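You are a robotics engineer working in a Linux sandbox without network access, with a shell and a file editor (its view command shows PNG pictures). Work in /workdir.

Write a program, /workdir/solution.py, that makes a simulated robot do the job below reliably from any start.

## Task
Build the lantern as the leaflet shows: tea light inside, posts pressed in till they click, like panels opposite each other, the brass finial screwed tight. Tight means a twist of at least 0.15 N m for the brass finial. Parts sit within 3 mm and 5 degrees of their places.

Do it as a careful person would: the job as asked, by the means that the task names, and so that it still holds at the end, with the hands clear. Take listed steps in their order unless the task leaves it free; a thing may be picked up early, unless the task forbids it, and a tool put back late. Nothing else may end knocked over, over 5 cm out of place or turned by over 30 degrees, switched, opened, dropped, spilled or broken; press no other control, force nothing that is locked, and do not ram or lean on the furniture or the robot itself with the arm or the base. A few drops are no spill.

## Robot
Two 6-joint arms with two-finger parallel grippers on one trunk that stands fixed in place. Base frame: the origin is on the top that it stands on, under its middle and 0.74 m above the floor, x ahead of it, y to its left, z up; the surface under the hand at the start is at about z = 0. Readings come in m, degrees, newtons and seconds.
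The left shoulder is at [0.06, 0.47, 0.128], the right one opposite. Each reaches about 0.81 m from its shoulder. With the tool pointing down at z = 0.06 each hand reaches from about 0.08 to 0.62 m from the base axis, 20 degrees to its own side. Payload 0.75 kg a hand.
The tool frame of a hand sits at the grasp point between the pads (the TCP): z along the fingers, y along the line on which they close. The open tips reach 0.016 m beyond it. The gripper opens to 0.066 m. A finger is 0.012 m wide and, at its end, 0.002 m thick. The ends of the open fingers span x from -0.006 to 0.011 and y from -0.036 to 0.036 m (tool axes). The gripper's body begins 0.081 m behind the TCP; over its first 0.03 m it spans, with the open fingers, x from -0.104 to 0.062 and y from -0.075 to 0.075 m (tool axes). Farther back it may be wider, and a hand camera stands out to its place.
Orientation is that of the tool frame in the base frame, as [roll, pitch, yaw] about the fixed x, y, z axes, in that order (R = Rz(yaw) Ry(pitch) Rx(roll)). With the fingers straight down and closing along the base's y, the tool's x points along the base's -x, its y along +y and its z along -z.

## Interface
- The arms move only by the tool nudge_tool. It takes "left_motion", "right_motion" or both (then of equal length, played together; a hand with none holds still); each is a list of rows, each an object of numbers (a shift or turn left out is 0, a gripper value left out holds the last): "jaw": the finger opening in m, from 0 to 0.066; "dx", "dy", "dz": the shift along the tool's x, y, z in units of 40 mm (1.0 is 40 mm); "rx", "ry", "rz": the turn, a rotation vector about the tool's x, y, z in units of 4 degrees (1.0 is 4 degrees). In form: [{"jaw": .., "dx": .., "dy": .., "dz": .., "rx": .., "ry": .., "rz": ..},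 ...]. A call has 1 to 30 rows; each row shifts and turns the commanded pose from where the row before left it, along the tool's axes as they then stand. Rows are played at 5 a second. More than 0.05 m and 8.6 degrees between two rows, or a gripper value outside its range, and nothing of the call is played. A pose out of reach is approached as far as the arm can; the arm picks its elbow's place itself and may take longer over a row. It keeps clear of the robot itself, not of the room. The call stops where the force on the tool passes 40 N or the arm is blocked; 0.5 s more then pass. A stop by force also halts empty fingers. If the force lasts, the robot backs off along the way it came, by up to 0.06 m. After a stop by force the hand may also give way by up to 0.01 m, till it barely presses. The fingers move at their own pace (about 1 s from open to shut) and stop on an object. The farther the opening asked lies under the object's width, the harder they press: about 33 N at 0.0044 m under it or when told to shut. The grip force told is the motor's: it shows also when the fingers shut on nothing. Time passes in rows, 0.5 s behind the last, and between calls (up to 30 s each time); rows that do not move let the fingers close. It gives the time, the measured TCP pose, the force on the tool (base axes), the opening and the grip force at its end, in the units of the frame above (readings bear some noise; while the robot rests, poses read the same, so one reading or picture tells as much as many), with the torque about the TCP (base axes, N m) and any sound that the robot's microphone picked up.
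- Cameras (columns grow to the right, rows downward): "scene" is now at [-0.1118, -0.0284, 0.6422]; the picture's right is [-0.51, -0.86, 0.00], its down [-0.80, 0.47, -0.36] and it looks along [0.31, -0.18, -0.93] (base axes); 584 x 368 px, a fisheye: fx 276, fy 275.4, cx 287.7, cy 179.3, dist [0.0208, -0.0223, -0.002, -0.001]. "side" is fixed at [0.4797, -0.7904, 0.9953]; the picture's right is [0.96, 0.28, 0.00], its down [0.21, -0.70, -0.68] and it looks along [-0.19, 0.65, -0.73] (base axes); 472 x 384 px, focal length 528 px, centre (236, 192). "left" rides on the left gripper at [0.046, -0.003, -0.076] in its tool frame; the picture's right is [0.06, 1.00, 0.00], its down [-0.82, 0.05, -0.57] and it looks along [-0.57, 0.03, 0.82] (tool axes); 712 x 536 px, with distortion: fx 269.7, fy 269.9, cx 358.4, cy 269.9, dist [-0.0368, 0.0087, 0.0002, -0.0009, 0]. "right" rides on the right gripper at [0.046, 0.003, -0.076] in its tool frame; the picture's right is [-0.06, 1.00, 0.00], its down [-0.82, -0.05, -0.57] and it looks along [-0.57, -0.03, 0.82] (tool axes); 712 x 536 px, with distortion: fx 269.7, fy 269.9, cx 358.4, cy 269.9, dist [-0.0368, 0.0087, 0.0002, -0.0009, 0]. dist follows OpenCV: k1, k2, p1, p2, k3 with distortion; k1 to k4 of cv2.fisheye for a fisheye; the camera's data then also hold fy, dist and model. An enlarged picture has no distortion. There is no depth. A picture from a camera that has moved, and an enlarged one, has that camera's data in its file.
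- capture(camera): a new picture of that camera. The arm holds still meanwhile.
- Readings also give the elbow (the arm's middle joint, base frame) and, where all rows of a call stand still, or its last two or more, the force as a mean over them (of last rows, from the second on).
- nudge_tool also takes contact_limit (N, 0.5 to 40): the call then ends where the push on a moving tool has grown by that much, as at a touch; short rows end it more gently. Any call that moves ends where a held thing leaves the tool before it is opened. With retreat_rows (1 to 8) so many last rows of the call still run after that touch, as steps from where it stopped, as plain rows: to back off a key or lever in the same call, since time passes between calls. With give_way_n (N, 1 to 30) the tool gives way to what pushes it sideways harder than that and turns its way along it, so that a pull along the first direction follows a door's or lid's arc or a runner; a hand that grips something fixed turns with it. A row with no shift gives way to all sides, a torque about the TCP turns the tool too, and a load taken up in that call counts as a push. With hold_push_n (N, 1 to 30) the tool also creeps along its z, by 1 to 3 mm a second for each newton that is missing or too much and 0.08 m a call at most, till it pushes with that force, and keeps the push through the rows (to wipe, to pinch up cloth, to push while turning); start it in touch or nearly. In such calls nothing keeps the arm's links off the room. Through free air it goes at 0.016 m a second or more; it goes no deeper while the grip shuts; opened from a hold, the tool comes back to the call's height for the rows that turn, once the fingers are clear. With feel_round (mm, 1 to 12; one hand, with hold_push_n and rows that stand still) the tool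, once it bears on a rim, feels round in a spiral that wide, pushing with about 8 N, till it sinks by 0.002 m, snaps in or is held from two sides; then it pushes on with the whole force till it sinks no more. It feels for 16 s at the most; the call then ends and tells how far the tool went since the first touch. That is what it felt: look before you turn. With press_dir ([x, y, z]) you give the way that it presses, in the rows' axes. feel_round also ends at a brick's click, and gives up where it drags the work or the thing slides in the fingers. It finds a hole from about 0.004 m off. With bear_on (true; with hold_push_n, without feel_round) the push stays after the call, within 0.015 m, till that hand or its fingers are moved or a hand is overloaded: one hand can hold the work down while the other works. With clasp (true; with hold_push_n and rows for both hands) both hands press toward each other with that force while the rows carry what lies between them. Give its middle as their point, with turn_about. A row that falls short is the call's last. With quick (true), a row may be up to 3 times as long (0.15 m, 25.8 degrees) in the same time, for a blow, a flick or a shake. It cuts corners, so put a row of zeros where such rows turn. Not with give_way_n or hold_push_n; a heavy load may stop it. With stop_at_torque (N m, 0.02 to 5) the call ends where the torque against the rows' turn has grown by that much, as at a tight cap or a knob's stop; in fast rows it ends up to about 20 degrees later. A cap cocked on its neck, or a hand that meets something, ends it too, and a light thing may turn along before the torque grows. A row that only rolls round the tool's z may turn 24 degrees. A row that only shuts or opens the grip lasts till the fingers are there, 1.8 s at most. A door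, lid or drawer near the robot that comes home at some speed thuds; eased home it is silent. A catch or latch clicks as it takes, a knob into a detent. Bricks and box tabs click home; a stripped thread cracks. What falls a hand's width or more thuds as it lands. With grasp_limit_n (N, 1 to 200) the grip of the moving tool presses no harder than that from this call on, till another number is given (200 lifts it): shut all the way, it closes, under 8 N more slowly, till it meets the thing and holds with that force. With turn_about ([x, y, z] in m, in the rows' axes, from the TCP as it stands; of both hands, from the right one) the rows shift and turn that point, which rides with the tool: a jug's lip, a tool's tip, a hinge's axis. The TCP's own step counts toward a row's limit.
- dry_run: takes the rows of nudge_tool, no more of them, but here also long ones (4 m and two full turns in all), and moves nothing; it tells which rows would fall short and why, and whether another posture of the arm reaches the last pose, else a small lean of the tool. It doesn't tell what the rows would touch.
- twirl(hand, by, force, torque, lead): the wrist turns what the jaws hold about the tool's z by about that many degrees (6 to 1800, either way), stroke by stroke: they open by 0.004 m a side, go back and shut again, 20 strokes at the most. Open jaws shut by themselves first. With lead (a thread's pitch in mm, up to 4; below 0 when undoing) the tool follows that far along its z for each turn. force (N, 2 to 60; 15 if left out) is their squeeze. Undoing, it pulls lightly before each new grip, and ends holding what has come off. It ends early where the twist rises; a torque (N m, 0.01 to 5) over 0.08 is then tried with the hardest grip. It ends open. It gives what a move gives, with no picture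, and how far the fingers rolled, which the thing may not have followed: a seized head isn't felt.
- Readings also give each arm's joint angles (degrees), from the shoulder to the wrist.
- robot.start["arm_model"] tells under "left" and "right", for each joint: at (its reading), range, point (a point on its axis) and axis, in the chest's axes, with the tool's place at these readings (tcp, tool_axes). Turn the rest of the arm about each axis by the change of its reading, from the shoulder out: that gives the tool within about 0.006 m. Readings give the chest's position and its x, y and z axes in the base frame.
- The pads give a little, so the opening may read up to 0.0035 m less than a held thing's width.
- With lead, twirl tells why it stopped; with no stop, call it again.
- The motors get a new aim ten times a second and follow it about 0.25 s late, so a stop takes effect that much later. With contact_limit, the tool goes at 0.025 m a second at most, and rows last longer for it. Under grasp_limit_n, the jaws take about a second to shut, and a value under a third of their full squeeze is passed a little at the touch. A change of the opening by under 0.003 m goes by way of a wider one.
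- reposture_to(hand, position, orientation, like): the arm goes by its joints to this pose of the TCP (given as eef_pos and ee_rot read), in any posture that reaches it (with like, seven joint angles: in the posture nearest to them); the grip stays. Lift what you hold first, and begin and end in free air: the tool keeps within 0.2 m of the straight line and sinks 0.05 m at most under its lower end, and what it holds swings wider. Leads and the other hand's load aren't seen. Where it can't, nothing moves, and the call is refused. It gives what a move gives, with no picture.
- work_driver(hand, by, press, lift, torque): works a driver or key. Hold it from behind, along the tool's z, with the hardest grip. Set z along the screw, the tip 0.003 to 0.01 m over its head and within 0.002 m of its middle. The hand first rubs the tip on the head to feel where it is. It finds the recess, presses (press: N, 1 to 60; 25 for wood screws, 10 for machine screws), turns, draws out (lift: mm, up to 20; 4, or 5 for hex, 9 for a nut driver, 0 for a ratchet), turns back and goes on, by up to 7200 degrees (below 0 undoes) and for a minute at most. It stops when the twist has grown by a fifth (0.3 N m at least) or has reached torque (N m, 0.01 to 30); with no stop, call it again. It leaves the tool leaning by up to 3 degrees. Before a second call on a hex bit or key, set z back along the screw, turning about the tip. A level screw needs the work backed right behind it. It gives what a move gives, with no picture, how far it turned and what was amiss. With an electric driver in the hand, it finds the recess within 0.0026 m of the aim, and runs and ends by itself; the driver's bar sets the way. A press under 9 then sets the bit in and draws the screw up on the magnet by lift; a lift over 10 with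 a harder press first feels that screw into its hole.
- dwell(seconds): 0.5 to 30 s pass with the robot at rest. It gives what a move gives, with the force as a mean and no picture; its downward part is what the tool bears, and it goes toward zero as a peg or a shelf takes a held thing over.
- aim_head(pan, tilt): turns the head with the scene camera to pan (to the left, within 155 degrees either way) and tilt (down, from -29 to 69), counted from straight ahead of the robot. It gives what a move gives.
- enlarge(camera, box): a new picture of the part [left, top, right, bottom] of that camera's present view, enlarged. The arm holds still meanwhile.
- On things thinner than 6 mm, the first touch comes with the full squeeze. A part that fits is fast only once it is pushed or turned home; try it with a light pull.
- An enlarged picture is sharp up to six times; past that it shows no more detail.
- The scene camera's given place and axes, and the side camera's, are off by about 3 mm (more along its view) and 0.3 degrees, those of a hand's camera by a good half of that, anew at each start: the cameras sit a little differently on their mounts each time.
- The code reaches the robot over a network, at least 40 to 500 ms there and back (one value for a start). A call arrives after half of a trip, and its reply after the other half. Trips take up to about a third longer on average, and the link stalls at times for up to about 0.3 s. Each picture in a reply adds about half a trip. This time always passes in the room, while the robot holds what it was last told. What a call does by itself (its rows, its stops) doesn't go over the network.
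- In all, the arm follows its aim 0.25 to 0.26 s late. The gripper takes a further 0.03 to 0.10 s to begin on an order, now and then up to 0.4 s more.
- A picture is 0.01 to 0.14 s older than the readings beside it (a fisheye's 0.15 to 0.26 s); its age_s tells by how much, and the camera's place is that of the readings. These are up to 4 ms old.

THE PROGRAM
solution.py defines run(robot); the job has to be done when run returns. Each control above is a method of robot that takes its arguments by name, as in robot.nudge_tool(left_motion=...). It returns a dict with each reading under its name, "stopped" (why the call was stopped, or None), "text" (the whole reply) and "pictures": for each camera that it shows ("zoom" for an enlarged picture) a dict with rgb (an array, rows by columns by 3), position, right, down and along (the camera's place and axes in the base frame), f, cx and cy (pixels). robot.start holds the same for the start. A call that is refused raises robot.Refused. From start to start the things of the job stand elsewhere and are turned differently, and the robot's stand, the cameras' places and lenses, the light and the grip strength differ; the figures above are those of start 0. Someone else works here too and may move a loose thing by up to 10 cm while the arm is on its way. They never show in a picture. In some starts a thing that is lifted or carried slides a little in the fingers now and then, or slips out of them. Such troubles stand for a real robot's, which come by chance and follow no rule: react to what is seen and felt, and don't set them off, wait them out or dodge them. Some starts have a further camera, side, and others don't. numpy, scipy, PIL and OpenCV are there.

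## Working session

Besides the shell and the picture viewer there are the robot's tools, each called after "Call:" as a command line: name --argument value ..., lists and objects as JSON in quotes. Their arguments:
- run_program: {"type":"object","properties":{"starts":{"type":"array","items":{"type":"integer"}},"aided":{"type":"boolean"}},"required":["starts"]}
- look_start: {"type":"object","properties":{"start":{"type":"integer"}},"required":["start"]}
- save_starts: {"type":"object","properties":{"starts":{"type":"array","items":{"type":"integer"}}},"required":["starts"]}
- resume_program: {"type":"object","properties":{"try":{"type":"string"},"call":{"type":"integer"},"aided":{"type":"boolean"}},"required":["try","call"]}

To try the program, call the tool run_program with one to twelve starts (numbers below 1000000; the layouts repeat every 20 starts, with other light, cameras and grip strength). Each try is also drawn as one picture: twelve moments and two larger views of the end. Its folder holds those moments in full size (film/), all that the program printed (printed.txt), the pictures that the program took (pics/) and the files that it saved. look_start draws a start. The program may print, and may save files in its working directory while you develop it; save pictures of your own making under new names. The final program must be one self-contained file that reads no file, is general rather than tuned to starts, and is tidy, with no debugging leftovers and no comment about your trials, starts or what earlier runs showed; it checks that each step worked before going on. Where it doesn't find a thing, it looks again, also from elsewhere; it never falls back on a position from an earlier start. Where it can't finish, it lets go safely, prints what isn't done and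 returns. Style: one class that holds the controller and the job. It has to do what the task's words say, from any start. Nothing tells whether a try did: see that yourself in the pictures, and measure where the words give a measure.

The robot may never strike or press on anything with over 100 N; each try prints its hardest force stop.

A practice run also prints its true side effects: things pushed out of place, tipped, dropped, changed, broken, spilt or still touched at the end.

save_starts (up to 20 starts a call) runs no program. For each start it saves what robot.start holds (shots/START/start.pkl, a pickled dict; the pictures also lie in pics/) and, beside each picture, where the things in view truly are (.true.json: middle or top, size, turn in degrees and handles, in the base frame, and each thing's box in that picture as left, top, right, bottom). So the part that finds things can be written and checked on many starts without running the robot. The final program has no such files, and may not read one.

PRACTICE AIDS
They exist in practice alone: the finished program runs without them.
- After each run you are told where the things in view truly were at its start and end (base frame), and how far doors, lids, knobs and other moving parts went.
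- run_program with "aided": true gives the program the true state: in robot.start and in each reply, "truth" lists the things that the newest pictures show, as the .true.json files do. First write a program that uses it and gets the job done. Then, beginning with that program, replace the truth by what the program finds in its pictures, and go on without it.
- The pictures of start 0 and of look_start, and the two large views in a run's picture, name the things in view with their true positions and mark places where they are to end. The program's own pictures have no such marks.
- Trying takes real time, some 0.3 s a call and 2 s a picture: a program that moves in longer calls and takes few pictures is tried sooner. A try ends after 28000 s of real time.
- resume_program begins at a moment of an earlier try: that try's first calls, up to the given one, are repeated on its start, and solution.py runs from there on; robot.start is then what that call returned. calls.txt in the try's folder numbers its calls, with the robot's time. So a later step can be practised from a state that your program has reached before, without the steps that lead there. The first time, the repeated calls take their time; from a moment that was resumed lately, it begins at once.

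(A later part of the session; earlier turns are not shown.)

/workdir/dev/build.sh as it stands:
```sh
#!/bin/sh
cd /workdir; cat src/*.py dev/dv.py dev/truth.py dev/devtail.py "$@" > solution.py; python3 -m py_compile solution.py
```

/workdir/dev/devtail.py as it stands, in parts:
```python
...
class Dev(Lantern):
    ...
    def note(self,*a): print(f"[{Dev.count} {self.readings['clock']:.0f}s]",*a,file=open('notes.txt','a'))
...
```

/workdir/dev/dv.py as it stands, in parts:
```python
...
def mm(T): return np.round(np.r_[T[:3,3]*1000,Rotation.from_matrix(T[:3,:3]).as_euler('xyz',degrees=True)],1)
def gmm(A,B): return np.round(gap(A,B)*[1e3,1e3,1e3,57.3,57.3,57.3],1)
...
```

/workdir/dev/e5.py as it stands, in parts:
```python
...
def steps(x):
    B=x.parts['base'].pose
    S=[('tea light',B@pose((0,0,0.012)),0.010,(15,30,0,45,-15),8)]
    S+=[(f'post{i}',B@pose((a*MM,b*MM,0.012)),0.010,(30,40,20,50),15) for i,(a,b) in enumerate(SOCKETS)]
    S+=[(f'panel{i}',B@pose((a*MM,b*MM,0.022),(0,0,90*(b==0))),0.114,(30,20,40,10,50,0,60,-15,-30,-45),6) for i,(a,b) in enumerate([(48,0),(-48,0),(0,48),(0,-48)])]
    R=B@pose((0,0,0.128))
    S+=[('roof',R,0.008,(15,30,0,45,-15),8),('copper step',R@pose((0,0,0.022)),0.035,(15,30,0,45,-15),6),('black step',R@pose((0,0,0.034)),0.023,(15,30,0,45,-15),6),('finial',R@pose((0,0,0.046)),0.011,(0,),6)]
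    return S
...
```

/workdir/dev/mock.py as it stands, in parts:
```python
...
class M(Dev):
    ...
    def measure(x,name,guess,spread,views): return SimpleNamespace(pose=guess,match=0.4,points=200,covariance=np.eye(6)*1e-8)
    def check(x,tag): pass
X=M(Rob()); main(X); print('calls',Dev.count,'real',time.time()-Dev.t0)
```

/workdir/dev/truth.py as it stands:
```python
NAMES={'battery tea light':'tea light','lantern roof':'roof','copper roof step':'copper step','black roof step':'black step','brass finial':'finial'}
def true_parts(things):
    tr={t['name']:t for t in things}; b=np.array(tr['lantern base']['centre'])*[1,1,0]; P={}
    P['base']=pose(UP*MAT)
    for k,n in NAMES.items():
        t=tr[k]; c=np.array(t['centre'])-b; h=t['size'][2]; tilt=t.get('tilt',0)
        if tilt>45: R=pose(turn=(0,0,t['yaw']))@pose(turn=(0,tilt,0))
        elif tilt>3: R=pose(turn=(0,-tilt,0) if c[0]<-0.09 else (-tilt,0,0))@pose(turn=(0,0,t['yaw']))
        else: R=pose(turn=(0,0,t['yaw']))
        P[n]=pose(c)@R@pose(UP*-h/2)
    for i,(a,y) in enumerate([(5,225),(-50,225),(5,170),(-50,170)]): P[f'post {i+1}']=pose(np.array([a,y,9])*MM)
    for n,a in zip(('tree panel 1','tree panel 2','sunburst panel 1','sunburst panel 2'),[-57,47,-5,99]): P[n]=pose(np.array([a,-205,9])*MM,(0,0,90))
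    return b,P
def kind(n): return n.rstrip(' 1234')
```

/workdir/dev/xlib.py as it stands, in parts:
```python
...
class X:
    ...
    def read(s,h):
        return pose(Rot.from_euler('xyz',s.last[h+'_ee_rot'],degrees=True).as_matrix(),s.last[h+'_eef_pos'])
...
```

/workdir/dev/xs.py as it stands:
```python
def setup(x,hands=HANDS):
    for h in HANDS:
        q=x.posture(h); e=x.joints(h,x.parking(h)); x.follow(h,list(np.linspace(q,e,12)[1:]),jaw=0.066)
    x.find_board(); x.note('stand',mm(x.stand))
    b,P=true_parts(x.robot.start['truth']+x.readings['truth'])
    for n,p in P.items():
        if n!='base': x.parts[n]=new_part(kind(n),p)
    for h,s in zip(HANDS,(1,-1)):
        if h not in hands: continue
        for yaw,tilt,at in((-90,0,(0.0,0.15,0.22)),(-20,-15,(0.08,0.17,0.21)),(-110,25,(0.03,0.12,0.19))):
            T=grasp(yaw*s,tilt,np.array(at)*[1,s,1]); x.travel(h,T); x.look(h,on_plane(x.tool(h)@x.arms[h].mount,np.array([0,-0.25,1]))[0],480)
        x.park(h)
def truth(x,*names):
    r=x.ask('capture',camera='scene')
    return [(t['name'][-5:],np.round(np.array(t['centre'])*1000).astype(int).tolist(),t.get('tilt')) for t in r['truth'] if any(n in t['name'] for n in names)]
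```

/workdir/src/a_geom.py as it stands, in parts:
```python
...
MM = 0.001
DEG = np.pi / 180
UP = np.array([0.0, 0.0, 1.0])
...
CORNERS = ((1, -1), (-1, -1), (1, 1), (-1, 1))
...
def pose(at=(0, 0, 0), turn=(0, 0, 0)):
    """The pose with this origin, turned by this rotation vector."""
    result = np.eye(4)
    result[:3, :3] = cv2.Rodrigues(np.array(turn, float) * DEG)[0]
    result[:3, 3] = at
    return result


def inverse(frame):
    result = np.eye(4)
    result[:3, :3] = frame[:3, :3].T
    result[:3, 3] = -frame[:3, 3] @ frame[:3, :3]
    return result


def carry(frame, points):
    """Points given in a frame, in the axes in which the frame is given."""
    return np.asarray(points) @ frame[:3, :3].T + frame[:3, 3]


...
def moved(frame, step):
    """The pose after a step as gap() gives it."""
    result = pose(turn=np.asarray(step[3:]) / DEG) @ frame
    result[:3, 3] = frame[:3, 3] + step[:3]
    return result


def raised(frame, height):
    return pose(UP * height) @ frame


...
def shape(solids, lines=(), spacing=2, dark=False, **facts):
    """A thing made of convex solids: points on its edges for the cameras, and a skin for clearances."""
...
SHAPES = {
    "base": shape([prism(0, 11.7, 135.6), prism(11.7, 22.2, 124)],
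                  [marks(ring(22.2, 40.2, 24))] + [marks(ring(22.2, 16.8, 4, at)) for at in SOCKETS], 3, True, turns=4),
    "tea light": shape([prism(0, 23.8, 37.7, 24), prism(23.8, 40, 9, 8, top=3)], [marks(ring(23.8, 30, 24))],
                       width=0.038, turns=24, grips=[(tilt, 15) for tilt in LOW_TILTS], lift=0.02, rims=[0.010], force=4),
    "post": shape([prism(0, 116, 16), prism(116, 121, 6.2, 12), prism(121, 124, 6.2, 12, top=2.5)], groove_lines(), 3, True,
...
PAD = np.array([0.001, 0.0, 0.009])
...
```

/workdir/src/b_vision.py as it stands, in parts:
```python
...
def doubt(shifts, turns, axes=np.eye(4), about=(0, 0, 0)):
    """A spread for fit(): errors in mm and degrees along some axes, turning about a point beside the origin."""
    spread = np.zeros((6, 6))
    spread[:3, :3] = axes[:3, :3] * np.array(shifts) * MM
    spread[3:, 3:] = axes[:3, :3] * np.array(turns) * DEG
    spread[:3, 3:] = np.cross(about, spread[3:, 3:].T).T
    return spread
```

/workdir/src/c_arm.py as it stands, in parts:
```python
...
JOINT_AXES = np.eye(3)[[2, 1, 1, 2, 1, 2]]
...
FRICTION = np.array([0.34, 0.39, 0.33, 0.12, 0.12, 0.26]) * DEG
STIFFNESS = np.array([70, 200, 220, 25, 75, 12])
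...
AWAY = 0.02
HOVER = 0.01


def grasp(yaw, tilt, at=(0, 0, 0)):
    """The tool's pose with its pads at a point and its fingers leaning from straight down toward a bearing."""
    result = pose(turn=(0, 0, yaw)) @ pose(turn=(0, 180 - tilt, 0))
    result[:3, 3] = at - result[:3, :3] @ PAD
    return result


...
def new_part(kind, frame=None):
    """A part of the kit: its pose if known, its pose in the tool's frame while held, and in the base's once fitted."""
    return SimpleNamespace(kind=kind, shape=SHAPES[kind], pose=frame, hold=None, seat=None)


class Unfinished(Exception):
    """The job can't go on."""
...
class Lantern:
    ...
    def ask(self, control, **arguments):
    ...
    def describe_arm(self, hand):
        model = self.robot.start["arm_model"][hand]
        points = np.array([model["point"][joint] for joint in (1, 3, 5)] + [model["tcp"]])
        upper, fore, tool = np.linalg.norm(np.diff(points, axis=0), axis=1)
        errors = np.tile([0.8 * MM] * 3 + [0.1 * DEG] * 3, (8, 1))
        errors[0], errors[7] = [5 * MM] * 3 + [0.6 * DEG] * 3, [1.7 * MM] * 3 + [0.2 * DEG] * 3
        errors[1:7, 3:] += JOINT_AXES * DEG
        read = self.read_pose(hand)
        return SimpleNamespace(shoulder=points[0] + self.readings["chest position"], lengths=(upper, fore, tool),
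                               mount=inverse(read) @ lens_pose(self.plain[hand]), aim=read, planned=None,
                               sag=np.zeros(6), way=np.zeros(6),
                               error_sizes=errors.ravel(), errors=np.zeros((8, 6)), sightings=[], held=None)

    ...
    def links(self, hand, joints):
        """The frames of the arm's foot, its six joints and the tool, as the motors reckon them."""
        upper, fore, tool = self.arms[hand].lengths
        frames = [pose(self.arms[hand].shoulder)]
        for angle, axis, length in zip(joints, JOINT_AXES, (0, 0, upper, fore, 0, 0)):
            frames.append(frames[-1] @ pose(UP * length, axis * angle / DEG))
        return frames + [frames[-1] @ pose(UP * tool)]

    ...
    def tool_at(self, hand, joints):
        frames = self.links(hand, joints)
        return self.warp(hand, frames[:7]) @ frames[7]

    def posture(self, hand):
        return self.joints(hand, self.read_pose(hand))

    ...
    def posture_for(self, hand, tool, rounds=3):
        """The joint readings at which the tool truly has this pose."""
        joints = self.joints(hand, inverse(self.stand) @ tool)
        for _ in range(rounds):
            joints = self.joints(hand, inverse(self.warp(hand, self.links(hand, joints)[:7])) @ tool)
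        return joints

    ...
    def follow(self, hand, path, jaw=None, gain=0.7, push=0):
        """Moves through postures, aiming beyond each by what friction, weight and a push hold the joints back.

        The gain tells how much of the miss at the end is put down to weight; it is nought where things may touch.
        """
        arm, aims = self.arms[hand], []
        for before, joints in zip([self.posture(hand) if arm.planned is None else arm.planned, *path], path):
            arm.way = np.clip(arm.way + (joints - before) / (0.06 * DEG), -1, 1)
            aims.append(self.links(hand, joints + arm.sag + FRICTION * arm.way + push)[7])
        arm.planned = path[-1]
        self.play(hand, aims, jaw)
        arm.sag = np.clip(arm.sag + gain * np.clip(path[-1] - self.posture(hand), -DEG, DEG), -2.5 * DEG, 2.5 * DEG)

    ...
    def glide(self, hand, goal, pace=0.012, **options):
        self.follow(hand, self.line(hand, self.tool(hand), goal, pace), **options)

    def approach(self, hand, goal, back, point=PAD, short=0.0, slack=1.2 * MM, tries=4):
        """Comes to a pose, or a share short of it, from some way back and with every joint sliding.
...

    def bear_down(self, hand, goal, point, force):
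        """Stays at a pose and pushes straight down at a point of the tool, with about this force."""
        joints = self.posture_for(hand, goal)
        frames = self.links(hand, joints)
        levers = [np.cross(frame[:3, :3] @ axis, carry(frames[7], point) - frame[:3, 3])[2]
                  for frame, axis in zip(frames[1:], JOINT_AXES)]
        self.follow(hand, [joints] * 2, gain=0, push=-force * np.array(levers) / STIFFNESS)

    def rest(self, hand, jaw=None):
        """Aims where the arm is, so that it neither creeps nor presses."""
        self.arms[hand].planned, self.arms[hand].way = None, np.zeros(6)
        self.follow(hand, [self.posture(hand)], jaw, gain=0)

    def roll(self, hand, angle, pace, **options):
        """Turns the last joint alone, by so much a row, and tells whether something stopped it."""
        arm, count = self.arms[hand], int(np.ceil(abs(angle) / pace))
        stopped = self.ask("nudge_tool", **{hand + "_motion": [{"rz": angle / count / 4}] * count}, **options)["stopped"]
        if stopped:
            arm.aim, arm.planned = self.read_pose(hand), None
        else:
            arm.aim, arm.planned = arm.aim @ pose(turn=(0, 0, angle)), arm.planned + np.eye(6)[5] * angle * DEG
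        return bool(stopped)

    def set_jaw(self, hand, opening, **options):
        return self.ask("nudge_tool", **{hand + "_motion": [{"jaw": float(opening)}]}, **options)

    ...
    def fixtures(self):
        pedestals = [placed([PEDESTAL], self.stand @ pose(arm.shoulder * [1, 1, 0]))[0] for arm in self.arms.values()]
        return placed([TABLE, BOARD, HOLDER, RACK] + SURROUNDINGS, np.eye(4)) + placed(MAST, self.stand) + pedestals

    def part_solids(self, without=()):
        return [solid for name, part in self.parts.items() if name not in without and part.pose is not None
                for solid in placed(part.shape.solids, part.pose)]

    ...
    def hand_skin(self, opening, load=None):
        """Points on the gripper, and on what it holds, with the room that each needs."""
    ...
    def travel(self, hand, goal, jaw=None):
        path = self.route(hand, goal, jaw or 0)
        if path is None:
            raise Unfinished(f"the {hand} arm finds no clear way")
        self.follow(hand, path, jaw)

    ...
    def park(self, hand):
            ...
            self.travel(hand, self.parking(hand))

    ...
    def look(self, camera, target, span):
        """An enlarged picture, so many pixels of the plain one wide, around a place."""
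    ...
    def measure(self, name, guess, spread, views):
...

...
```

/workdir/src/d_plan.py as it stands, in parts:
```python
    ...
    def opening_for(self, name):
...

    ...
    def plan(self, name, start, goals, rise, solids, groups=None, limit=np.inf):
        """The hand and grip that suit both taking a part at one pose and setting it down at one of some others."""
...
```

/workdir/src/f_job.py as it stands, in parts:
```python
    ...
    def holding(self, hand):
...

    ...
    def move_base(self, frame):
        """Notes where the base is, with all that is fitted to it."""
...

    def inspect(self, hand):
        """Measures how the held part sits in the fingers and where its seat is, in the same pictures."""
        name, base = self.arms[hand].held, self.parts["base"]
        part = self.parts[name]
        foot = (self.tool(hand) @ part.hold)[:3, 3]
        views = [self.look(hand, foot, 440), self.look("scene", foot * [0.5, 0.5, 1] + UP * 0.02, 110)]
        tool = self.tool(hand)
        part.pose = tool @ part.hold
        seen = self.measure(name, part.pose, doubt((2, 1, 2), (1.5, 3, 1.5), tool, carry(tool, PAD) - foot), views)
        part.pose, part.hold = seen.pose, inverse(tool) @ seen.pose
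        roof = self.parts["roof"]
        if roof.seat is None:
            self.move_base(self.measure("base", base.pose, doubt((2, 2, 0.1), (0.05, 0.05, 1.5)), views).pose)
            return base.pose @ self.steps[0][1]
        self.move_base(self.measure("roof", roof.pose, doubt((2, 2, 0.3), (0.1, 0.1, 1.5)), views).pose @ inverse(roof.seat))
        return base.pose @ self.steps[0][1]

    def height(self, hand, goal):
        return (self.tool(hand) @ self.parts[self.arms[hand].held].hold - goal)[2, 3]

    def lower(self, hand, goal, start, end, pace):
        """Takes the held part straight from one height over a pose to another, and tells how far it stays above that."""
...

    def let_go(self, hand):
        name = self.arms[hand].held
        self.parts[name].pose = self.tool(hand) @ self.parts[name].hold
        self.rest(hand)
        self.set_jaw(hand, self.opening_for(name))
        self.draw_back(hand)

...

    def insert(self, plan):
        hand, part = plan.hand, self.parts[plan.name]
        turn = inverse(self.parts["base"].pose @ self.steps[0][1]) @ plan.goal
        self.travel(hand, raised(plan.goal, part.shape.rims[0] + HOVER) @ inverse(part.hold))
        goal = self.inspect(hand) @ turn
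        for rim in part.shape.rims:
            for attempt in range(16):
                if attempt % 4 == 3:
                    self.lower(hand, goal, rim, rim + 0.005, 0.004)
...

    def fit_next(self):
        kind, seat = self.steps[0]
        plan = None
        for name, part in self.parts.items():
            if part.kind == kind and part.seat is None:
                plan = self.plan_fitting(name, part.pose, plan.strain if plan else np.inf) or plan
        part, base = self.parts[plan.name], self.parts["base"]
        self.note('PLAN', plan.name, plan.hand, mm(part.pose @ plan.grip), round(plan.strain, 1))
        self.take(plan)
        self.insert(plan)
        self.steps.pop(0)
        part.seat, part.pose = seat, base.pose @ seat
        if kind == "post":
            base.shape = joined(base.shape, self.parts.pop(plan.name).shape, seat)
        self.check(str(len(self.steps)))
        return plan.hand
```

View /workdir/out/a.png

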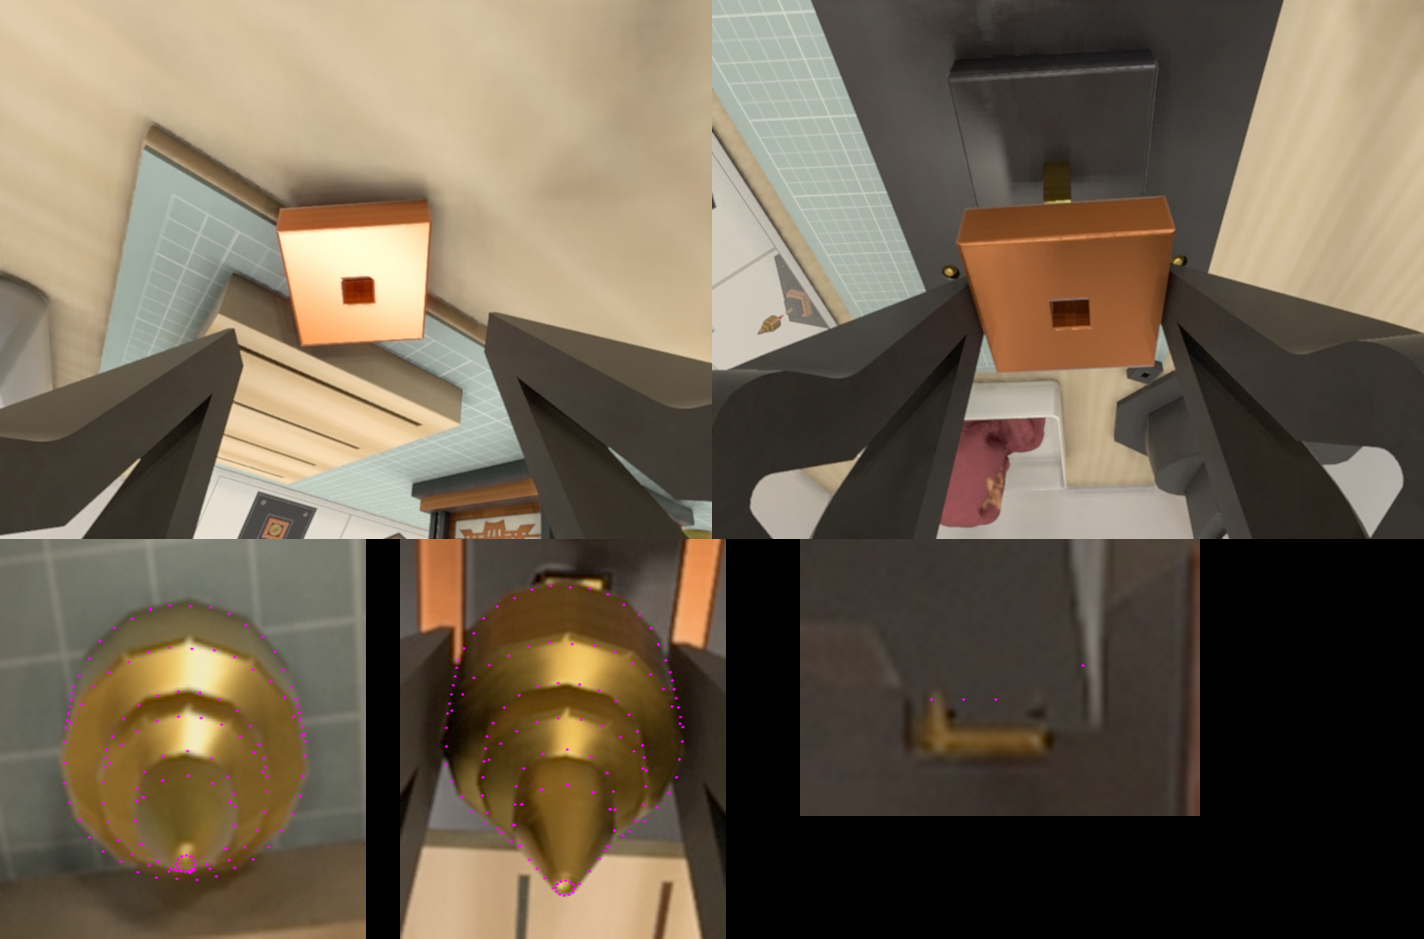

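```bash
cd /workdir; python3 - <<'E'
import re
p='src/c_arm.py'; s=open(p).read()
s=s.replace('''        errors[1:7, 3:] += JOINT_AXES * DEG
''','''        errors[6] *= 0.1
        errors[1:7, 3:] += JOINT_AXES * DEG
''')
s=s.replace('''        for before, joints in zip([self.posture(hand) if arm.planned is None else arm.planned, *path], path):
            arm.way = np.clip(arm.way + (joints - before) / (0.06 * DEG), -1, 1)
            aims.append(self.links(hand, joints + arm.sag + FRICTION * arm.way + push)[7])
''','''        starts = [self.posture(hand) if arm.planned is None else arm.planned, *path]
        for before, joints, extra in zip(starts, path, np.broadcast_to(push, (len(path), 6))):
            arm.way = np.clip(arm.way + (joints - before) / (0.06 * DEG), -1, 1)
            aims.append(self.links(hand, joints + arm.sag + FRICTION * arm.way + extra)[7])
''')
a=s.index('    def bear_down('); b=s.index('    def roll(')
s=s[:a]+'''    def bear_down(self, hand, forces=(0,), drive=0, point=PAD):
        """Aims where the arm is, but for these forces in turn, straight down at a point of the tool.

        Only the shoulder is helped over its friction (drive: 1 down, -1 up), so that nothing pushes sideways.
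        """
        arm, joints = self.arms[hand], self.posture(hand)
        frames = self.links(hand, joints)
        levers = [np.cross(frame[:3, :3] @ axis, carry(frames[7], point) - frame[:3, 3])[2]
                  for frame, axis in zip(frames[1:], JOINT_AXES)]
        arm.planned, arm.way = joints, np.eye(6)[1] * drive
        self.follow(hand, [joints] * len(forces), gain=0, push=-np.outer(forces, levers) / STIFFNESS)

'''+s[b:]
open(p,'w').write(s)

p='src/f_job.py'; s=open(p).read()
a=s.index('    def insert('); b=s.index('    def fit_next(')
s=s[:a]+'''    def tap_in(self, hand, turn):
        """Takes the held part down past each rim, from a little higher again and again till it finds the way."""
        part = self.parts[self.arms[hand].held]
        self.travel(hand, raised(self.seat() @ turn, part.shape.rims[0] + HOVER) @ inverse(part.hold))
        self.inspect(hand)
        for rim in part.shape.rims:
            for attempt in range(16):
                if attempt % 4 == 3:
                    self.lower(hand, self.seat() @ turn, rim, rim + 0.005, 0.004)
                    self.inspect(hand)
                stray = min(attempt // 2, 4) * 0.2 * MM * np.array([np.cos(2.4 * attempt), np.sin(2.4 * attempt), 0])
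                aim = pose(stray) @ self.seat() @ turn
                self.approach(hand, raised(aim, rim) @ inverse(part.hold), UP * 0.006, part.hold[:3, 3], 0.3, 1.0 * MM)
                aimed = gmm(self.seat() @ turn, self.tool(hand) @ part.hold)
                short = self.lower(hand, aim, rim + 0.0005, rim - 0.004, 0.0016)
                self.note('TRY', part.kind, rim, aimed, gmm(self.seat() @ turn, self.tool(hand) @ part.hold), self.readings[hand + "_wrist_force"], 'IN' if short < 0.002 else 'blocked')
                if short < 0.002:
                    break
            else:
                raise Unfinished(f"the {part.kind} doesn't go in")
        if part.kind != "finial":
            self.lower(hand, self.seat() @ turn, rim - 0.004, -0.001, 0.004)
            self.note('down', gmm(self.seat() @ turn, self.tool(hand) @ part.hold), self.readings[hand + "_wrist_force"])

    def slip_in(self, hand, turn):
        """Leans the held post so that one corner of its foot dips into the socket, draws that corner into the
        socket's own, stands the post up and presses it till it clicks."""
        name = self.arms[hand].held
        post, rim = self.parts[name], SHAPES["post"].rims[0]

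        def tool_for(way, lean, inset, height):
            corner = np.r_[way[:2] * (8.4 - inset), height] * MM + UP * rim
            return self.seat() @ pose(corner, np.cross(UP, way) * lean) @ pose(way * -0.008) @ turn @ inverse(post.hold)

        def corner(way):
            at = carry(inverse(self.seat()) @ self.tool(hand) @ post.hold @ inverse(turn), way * 0.008) - UP * rim
            return 8.4 - way[:2] * at[:2] / MM, at[2] / MM

        def move(way, *stations):
            self.follow(hand, [self.posture_for(hand, tool_for(way, *station)) for station in stations], gain=0)
            self.note('  move', np.round(np.hstack(stations[-1]), 1), '->', np.round(np.hstack(corner(way)), 1), self.readings[hand + "_wrist_force"])
            return corner(way)

        skin, solids = self.hand_skin(0.016), self.fixtures() + self.part_solids([name])
        options = [(self.strain(hand, tool_for(way, lean, 3, -3), 0.004, 0.025, skin, solids, np.inf), way, lean)
                   for way in np.c_[CORNERS, np.zeros(4)] for lean in (8, 5.5, 3)]
        options = sorted([option for option in options if option[0] is not None], key=lambda option: option[0] - option[2])
        self.note('options', [(round(a, 1), b[:2].tolist(), c) for a, b, c in options[:5]])
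        for _, way, lean in [option for option in options[:3] for _ in range(2)]:
            self.travel(hand, tool_for(way, lean, 3, 9))
            self.inspect(hand)
            dip = 13.8 * np.tan(lean * DEG)
            self.approach(hand, tool_for(way, lean, 3, 1), UP * 0.006, post.hold[:3, 3], 0.2, 1.5 * MM)
            inset, touch = move(way, *[(lean, 3, height) for height in np.linspace(0, -dip - 2, 4)])
            aim, height = np.full(2, -1.5), touch
            for _ in range(4):
                if not -dip - 2.2 < height < -0.3 * dip:
                    break
                move(way, *[(lean, 3 + (aim - 3) * share, touch + 0.3) for share in (0.3, 0.7, 1, 1)])
                inset, height = move(way, *[(lean, aim, touch - depth) for depth in (1.5, 3, 4.5, 5.5)])
                aim = aim - np.clip(inset + 1.2, 0.5, 2.5)
            if height <= -dip - 2.2:
                break
            move(way, (lean, 2, 0), (lean, 3, 4), (lean, 3, 9))
        else:
            raise Unfinished("a post doesn't go into its socket")
        inset = np.clip(inset, -1, 1.5)
        move(way, *[(lean * share, inset - 0.6 * share, -8 + 3 * share) for share in (0.8, 0.6, 0.4, 0.2, 0.05, 0)])
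        clicks = self.clicks
        move(way, (0, inset, -9.5), (0, inset, -10.5))
        for force in (4, 7, 10, 14, 18, 24):
            if self.clicks > clicks:
                break
            self.bear_down(hand, (force - 1.5, force), 1, post.hold[:3, 3])
            self.note('pressed', force, gmm(self.seat() @ turn, self.tool(hand) @ post.hold), self.readings[hand + "_wrist_force"])

    def press_corner(self, x, y):
        """Presses straight down on the roof over one post with shut fingers, till it clicks or has borne enough."""
        spot = carry(self.parts["roof"].pose, np.array([46 * x, 46 * y, 8.1 + 7 + 3]) * MM)
        skin, solids = self.hand_skin(0), self.fixtures() + self.part_solids()
        options = [((self.strain(hand, tool, 0.01, 0.02, skin, solids, np.inf) or np.inf) + tilt / 10, hand, tool)
                   for hand in HANDS for tilt in (0, 10, 25) for yaw in range(0, 360, 30)
                   for tool in [grasp(yaw, tilt, spot + UP * tilt * 0.0001)]]
        strain, hand, tool = min(options, key=lambda option: option[0])
        self.note('PRESS', x, y, hand, mm(tool), round(strain, 1), self.clicks)
        self.park(HANDS[hand == "left"])
        self.travel(hand, raised(tool, 0.015), 0)
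        self.approach(hand, tool, UP * 0.006, slack=2.5 * MM)
        clicks = self.clicks
        for _ in range(6):
            height = self.tool(hand)[2, 3]
            self.bear_down(hand, (2.5, 2.5), 1)
            self.note(' sink', gmm(tool, self.tool(hand)), self.readings[hand + "_wrist_force"], self.clicks)
            if height - self.tool(hand)[2, 3] < 0.5 * MM and self.tool(hand)[2, 3] < tool[2, 3] - 1.5 * MM:
                break
        force = 2.5
        while self.clicks <= clicks and force < 12:
            force += 2.5
            self.bear_down(hand, (force - 1.2, force), 1)
            self.note(' press', force, gmm(tool, self.tool(hand)), self.readings[hand + "_wrist_force"], self.clicks)
        self.bear_down(hand, (force * 0.8, force * 0.5, force * 0.2, -1, -3, -6, -10), -1)
        self.note(' lift', gmm(tool, self.tool(hand)), self.readings[hand + "_wrist_force"], self.clicks)

    def press_posts(self, rounds=4):
        """Goes round the roof's corners till all posts that were knocked loose have clicked home again."""
        for x, y in CORNERS * rounds:
            if self.clicks < len(CORNERS):
                self.press_corner(x, y)

    def regrip(self, hand, lean):
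        """Lets go of the finial, winds the wrist back, and takes it again with the wrist's axis on the stud's."""
        arm = self.arms[hand]
        self.bear_down(hand)
        self.set_jaw(hand, 0.05)
        arm.held = None
        tool = self.tool(hand)
        tool[:3, :3] = (moved(tool, np.r_[0, 0, 0, np.cross(tool[:3, 2], lean)]))[:3, :3]
        tool[2, 3] = self.seat()[2, 3] + 0.030
        self.glide(hand, tool, 0.004)
        self.roll(hand, -STROKE - arm.planned[5] / DEG, 23)
        tool = self.tool_at(hand, arm.planned)
        self.find_roof([self.look(hand, self.seat()[:3, 3], 560)])
        tool[:3, 3] = carry(self.seat(), UP * 0.0225)
        self.approach(hand, tool, UP * 0.005, np.zeros(3), slack=1.0 * MM)
        self.bear_down(hand)
        self.set_jaw(hand, 0)
        arm.held = "finial"
        self.note('grip', gmm(tool, self.tool(hand)), self.readings[hand + "_width"])
        if not self.holding(hand):
            raise Unfinished("the finial is not where it was")

'''+s[b:]
s=s.replace('''        self.rest(hand)
        self.set_jaw(hand, self.opening_for(name))''','''        self.bear_down(hand)
        self.set_jaw(hand, self.opening_for(name))''')
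a=s.index('        roof = self.parts["roof"]\n'); b=s.index('    def height(')
s=s[:a]+'''        if self.parts["roof"].seat is None:
            self.move_base(self.measure("base", base.pose, doubt((2, 2, 0.1), (0.05, 0.05, 1.5)), views).pose)
        else:
            self.find_roof(views)

    def find_roof(self, views):
        roof = self.parts["roof"]
        self.move_base(self.measure("roof", roof.pose, doubt((2, 2, 0.3), (0.1, 0.1, 1.5)), views).pose @ inverse(roof.seat))

    def seat(self):
        """Where the part whose turn it is belongs."""
        return self.parts["base"].pose @ self.steps[0][1]

'''+s[b:]
s=s.replace('''        self.insert(plan)
        self.steps.pop(0)
''','''        (self.slip_in if kind == "post" else self.tap_in)(plan.hand, inverse(self.seat()) @ plan.goal)
        if kind == "finial":
            self.screw(plan.hand, (plan.goal @ plan.grip)[:3, 2])
        self.let_go(plan.hand)
        self.steps.pop(0)
''')
open(p,'w').write(s)
p='src/c_arm.py'; s=open(p).read()
s=s.replace('HOVER = 0.01\n','HOVER = 0.01\nSTROKE = 150\n'); open(p,'w').write(s)
E
cat > dev/e17.py <<'E'
def tr(x,names=('brass finial','lantern roof')):
    r=x.ask('capture',camera='scene'); T={t['name']:t for t in r['truth']}
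    return [(np.round(np.array(T[n]['centre'])*1000).astype(int).tolist(),int(T[n].get('yaw'))) for n in names if n in T]
def brief(x,h):
    r=x.readings
    return round(float(x.posture(h)[5]/DEG),1),r[h+'_width'],r[h+'_wrist_force'],r[h+'_wrist_torque'][2]
def screw(x,h,lean):
    a=x.arms[h]; x.note('on',tr(x)); total=0; stopped=False
    for stroke in range(11):
        x.regrip(h,lean); start=x.tool(h)
        while not stopped and (a.planned is None or a.planned[5]<(STROKE-3)*DEG):
            x.bear_down(h,(PUSH,),0)
            angle=min(STROKE-a.planned[5]/DEG,100 if total<1500 else 40); total+=angle
            stopped=x.roll(h,angle,8 if total<1500 else 2.5,stop_at_torque=0.2)
            x.note('turn',int(total),gmm(start,x.tool(h))[:3],brief(x,h))
        x.note('stroke',stroke,tr(x))
        if stopped: x.note(x.readings['text'][-300:]); break
    x.regrip(h,lean); x.bear_down(h,(8,),0)
    for j in range(22):
        if x.roll(h,1.5,1.5): break
        x.note('more',np.round((a.planned-x.posture(h))/DEG,2)[5],brief(x,h),tr(x))
        if x.readings[h+'_wrist_torque'][2]>0.75: break
Dev.screw=screw
def main(x):
    global PUSH
    setup(x); at=np.round(inverse(x.stand)[:2,3]*200)*5; P=x.parts['roof'].pose
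    short=at[0]>300; PUSH=2 if at[1]>50 else 5
    if short:
        x.steps=x.steps[-4:]; roof=x.parts['roof']; roof.seat=x.steps.pop(0)[1]
        x.parts['old']=new_part('base',x.parts['base'].pose); x.parts['base'].pose=roof.pose@inverse(roof.seat)
        while x.steps: x.fit_next()
        x.note('end',tr(x))
    else:
        x.steps.pop(0)
        while len(x.steps)>3: x.fit_next()
        x.press_posts(3)
    for h in HANDS: x.park(h)
    x.note('end',x.clicks,truth(x,'post','base','roof'))
E
sh dev/build.sh dev/xs.py dev/e17.py; for s in 2 15 1; do python3 dev/mock.py $s 2>&1 | tail -3; done; grep -h "options\|PRESS" /tmp/mock/notes.txt | tail -8
```

```text
calls 315 real 7.559640169143677
calls 321 real 10.05055856704712
  File "<string>", line 1054, in take
  File "<string>", line 843, in travel
Unfinished: the left arm finds no clear way
[500 500s] PRESS -1 -1 16 left [-41.5 -42.9 165.1 180.    0.  120. ] 0.5 0
[506 506s] PRESS 1 1 16 left [ 42.5  41.1 165.1 180.    0.  120. ] 0.5 0
[512 512s] PRESS -1 1 16 left [-41.5  41.1 165.1 180.    0.  120. ] 0.5 0
[518 518s] PRESS 1 -1 22 left [ 42.5 -42.9 165.1 180.    0.  120. ] 0.5 0
[524 524s] PRESS -1 -1 22 left [-41.5 -42.9 165.1 180.    0.  120. ] 0.5 0
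[530 530s] PRESS 1 1 22 left [ 42.5  41.1 165.1 180.    0.  120. ] 0.5 0
[536 536s] PRESS -1 1 22 left [-41.5  41.1 165.1 180.    0.  120. ] 0.5 0
[15 15s] options [(np.float64(0.0), [-1.0, -1.0], 8), (np.float64(0.1), [1.0, -1.0], 8), (np.float64(0.3), [1.0, 1.0], 8), (np.float64(0.3), [-1.0, 1.0], 8), (np.float64(0.0), [-1.0, -1.0], 5.5)]
```

```bash
cd /workdir; rm /tmp/mock/notes.txt; python3 dev/mock.py 1 2>&1 | tail -1; grep -v near /tmp/mock/notes.txt | tail -22 | cut -c1-200
```

```text
Unfinished: the left arm finds no clear way
[2 2s] stand [-215.   -5.   -0.    0.    0.    0.]
[10 10s] PLAN post 2 left [-50.  228.6  92.9 180.   30.   90. ] 1.2
[14 14s] gripped [-0. -0.  0.  0. -0. -0.] 0.016
[15 15s] options [(np.float64(0.0), [-1.0, -1.0], 8), (np.float64(0.1), [1.0, -1.0], 8), (np.float64(0.3), [1.0, 1.0], 8), (np.float64(0.3), [-1.0, 1.0], 8), (np.float64(0.0), [-1.0, -1.0], 5.5)]
[18 18s]   move [ 8.   3.  -3.9] -> [ 3.   3.  -3.9] [-0.2, 0.4, 0.1]
[19 19s]   move [ 8.  -1.5 -1.5 -3.6] -> [-1.5 -1.5 -3.6] [-0.2, 0.4, 0.1]
[20 20s]   move [ 8.  -1.5 -1.5 -9.4] -> [-1.5 -1.5 -9.4] [-0.2, 0.4, 0.1]
[21 21s]   move [ 0. -1. -1. -8.] -> [-1. -1. -8.] [-0.2, 0.4, 0.1]
[22 22s]   move [  0.   -1.   -1.  -10.5] -> [ -1.   -1.  -10.5] [-0.2, 0.4, 0.1]
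[23 23s] pressed 4 [-2.5  3.6 -9.7  1.3  0.3 -0.2] [-0.2, 0.4, 0.1]
[24 24s] pressed 7 [ -4.5  12.4 -25.3   3.5   0.7  -0.6] [-0.2, 0.4, 0.1]
[25 25s] pressed 10 [ -7.5  25.1 -46.2   6.5   1.3  -1.1] [-0.2, 0.4, 0.1]
[26 26s] pressed 14 [-11.9  42.8 -73.1  10.4   2.1  -1.8] [-0.2, 0.4, 0.1]
[27 27s] pressed 18 [ -17.6   65.  -104.    14.9    3.2   -2.7] [-0.2, 0.4, 0.1]
[28 28s] pressed 24 [ -25.3   93.1 -139.5   20.2    4.4   -3.9] [-0.2, 0.4, 0.1]
[31 31s] PLAN post 1 left [  5.  227.1  74.8 180.   20.   90. ] 0.3
```

```bash
cd /workdir; python3 - <<'E'
p='src/f_job.py'; s=open(p).read()
s=s.replace('''            if self.clicks > clicks:
                break
            self.bear_down(hand, (force - 1.5''','''            if self.clicks > clicks or self.height(hand, self.seat()) < -0.005:
                break
            self.bear_down(hand, (force - 1.5''')
s=s.replace('''        while self.clicks <= clicks and force < 12:
''','''        while self.clicks <= clicks and force < 12 and self.tool(hand)[2, 3] > tool[2, 3] - 0.008:
''')
open(p,'w').write(s)
p='dev/mock.py'; s=open(p).read()
s=s.replace("    def check(x,tag): pass","    def check(x,tag): pass\n    def bear_down(x,h,forces=(0,),drive=0,point=PAD): Dev.bear_down(x,h,[0]*len(forces),drive,point)")
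open(p,'w').write(s)
E
sh dev/build.sh dev/xs.py dev/e17.py; for s in 2 15 1 3 12 19; do rm -f /tmp/mock/notes.txt; python3 dev/mock.py $s 2>&1 | tail -1; done;  grep -h "options\|PRESS" /tmp/mock/notes.txt | head -8 | sed 's/np.float64//g'
```

```text
calls 315 real 7.317608118057251
calls 317 real 9.262962579727173
calls 328 real 39.18786668777466
calls 329 real 36.14371728897095
calls 330 real 39.9369843006134
calls 324 real 42.99687194824219
[15 15s] options [((0.0), [-1.0, -1.0], 8), ((0.1), [1.0, -1.0], 8), ((0.3), [-1.0, 1.0], 8), ((0.4), [1.0, 1.0], 8), ((0.0), [-1.0, -1.0], 5.5)]
[37 37s] options [((0.0), [-1.0, -1.0], 8), ((0.0), [-1.0, 1.0], 8), ((0.0), [1.0, -1.0], 8), ((0.2), [1.0, 1.0], 8), ((0.0), [-1.0, -1.0], 5.5)]
[58 58s] options [((0.0), [-1.0, -1.0], 8), ((0.1), [1.0, -1.0], 8), ((0.1), [-1.0, 1.0], 8), ((0.2), [1.0, 1.0], 8), ((0.0), [-1.0, -1.0], 5.5)]
[79 79s] options [((0.0), [-1.0, -1.0], 8), ((0.0), [1.0, -1.0], 8), ((0.2), [-1.0, 1.0], 8), ((0.2), [1.0, 1.0], 8), ((0.0), [-1.0, -1.0], 5.5)]
[166 166s] PRESS 1 -1 left [ 46.9 -46.5 164.1 180.    0.  150. ] 1.1 0
[179 179s] PRESS -1 -1 left [-45.5 -46.9 164.1 180.    0.  120. ] 0.8 0
[192 192s] PRESS 1 1 left [ 46.5  45.1 164.1 180.    0.  120. ] 0.8 0
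[205 205s] PRESS -1 1 left [-45.5  45.1 164.1 180.    0.  120. ] 0.8 0
```

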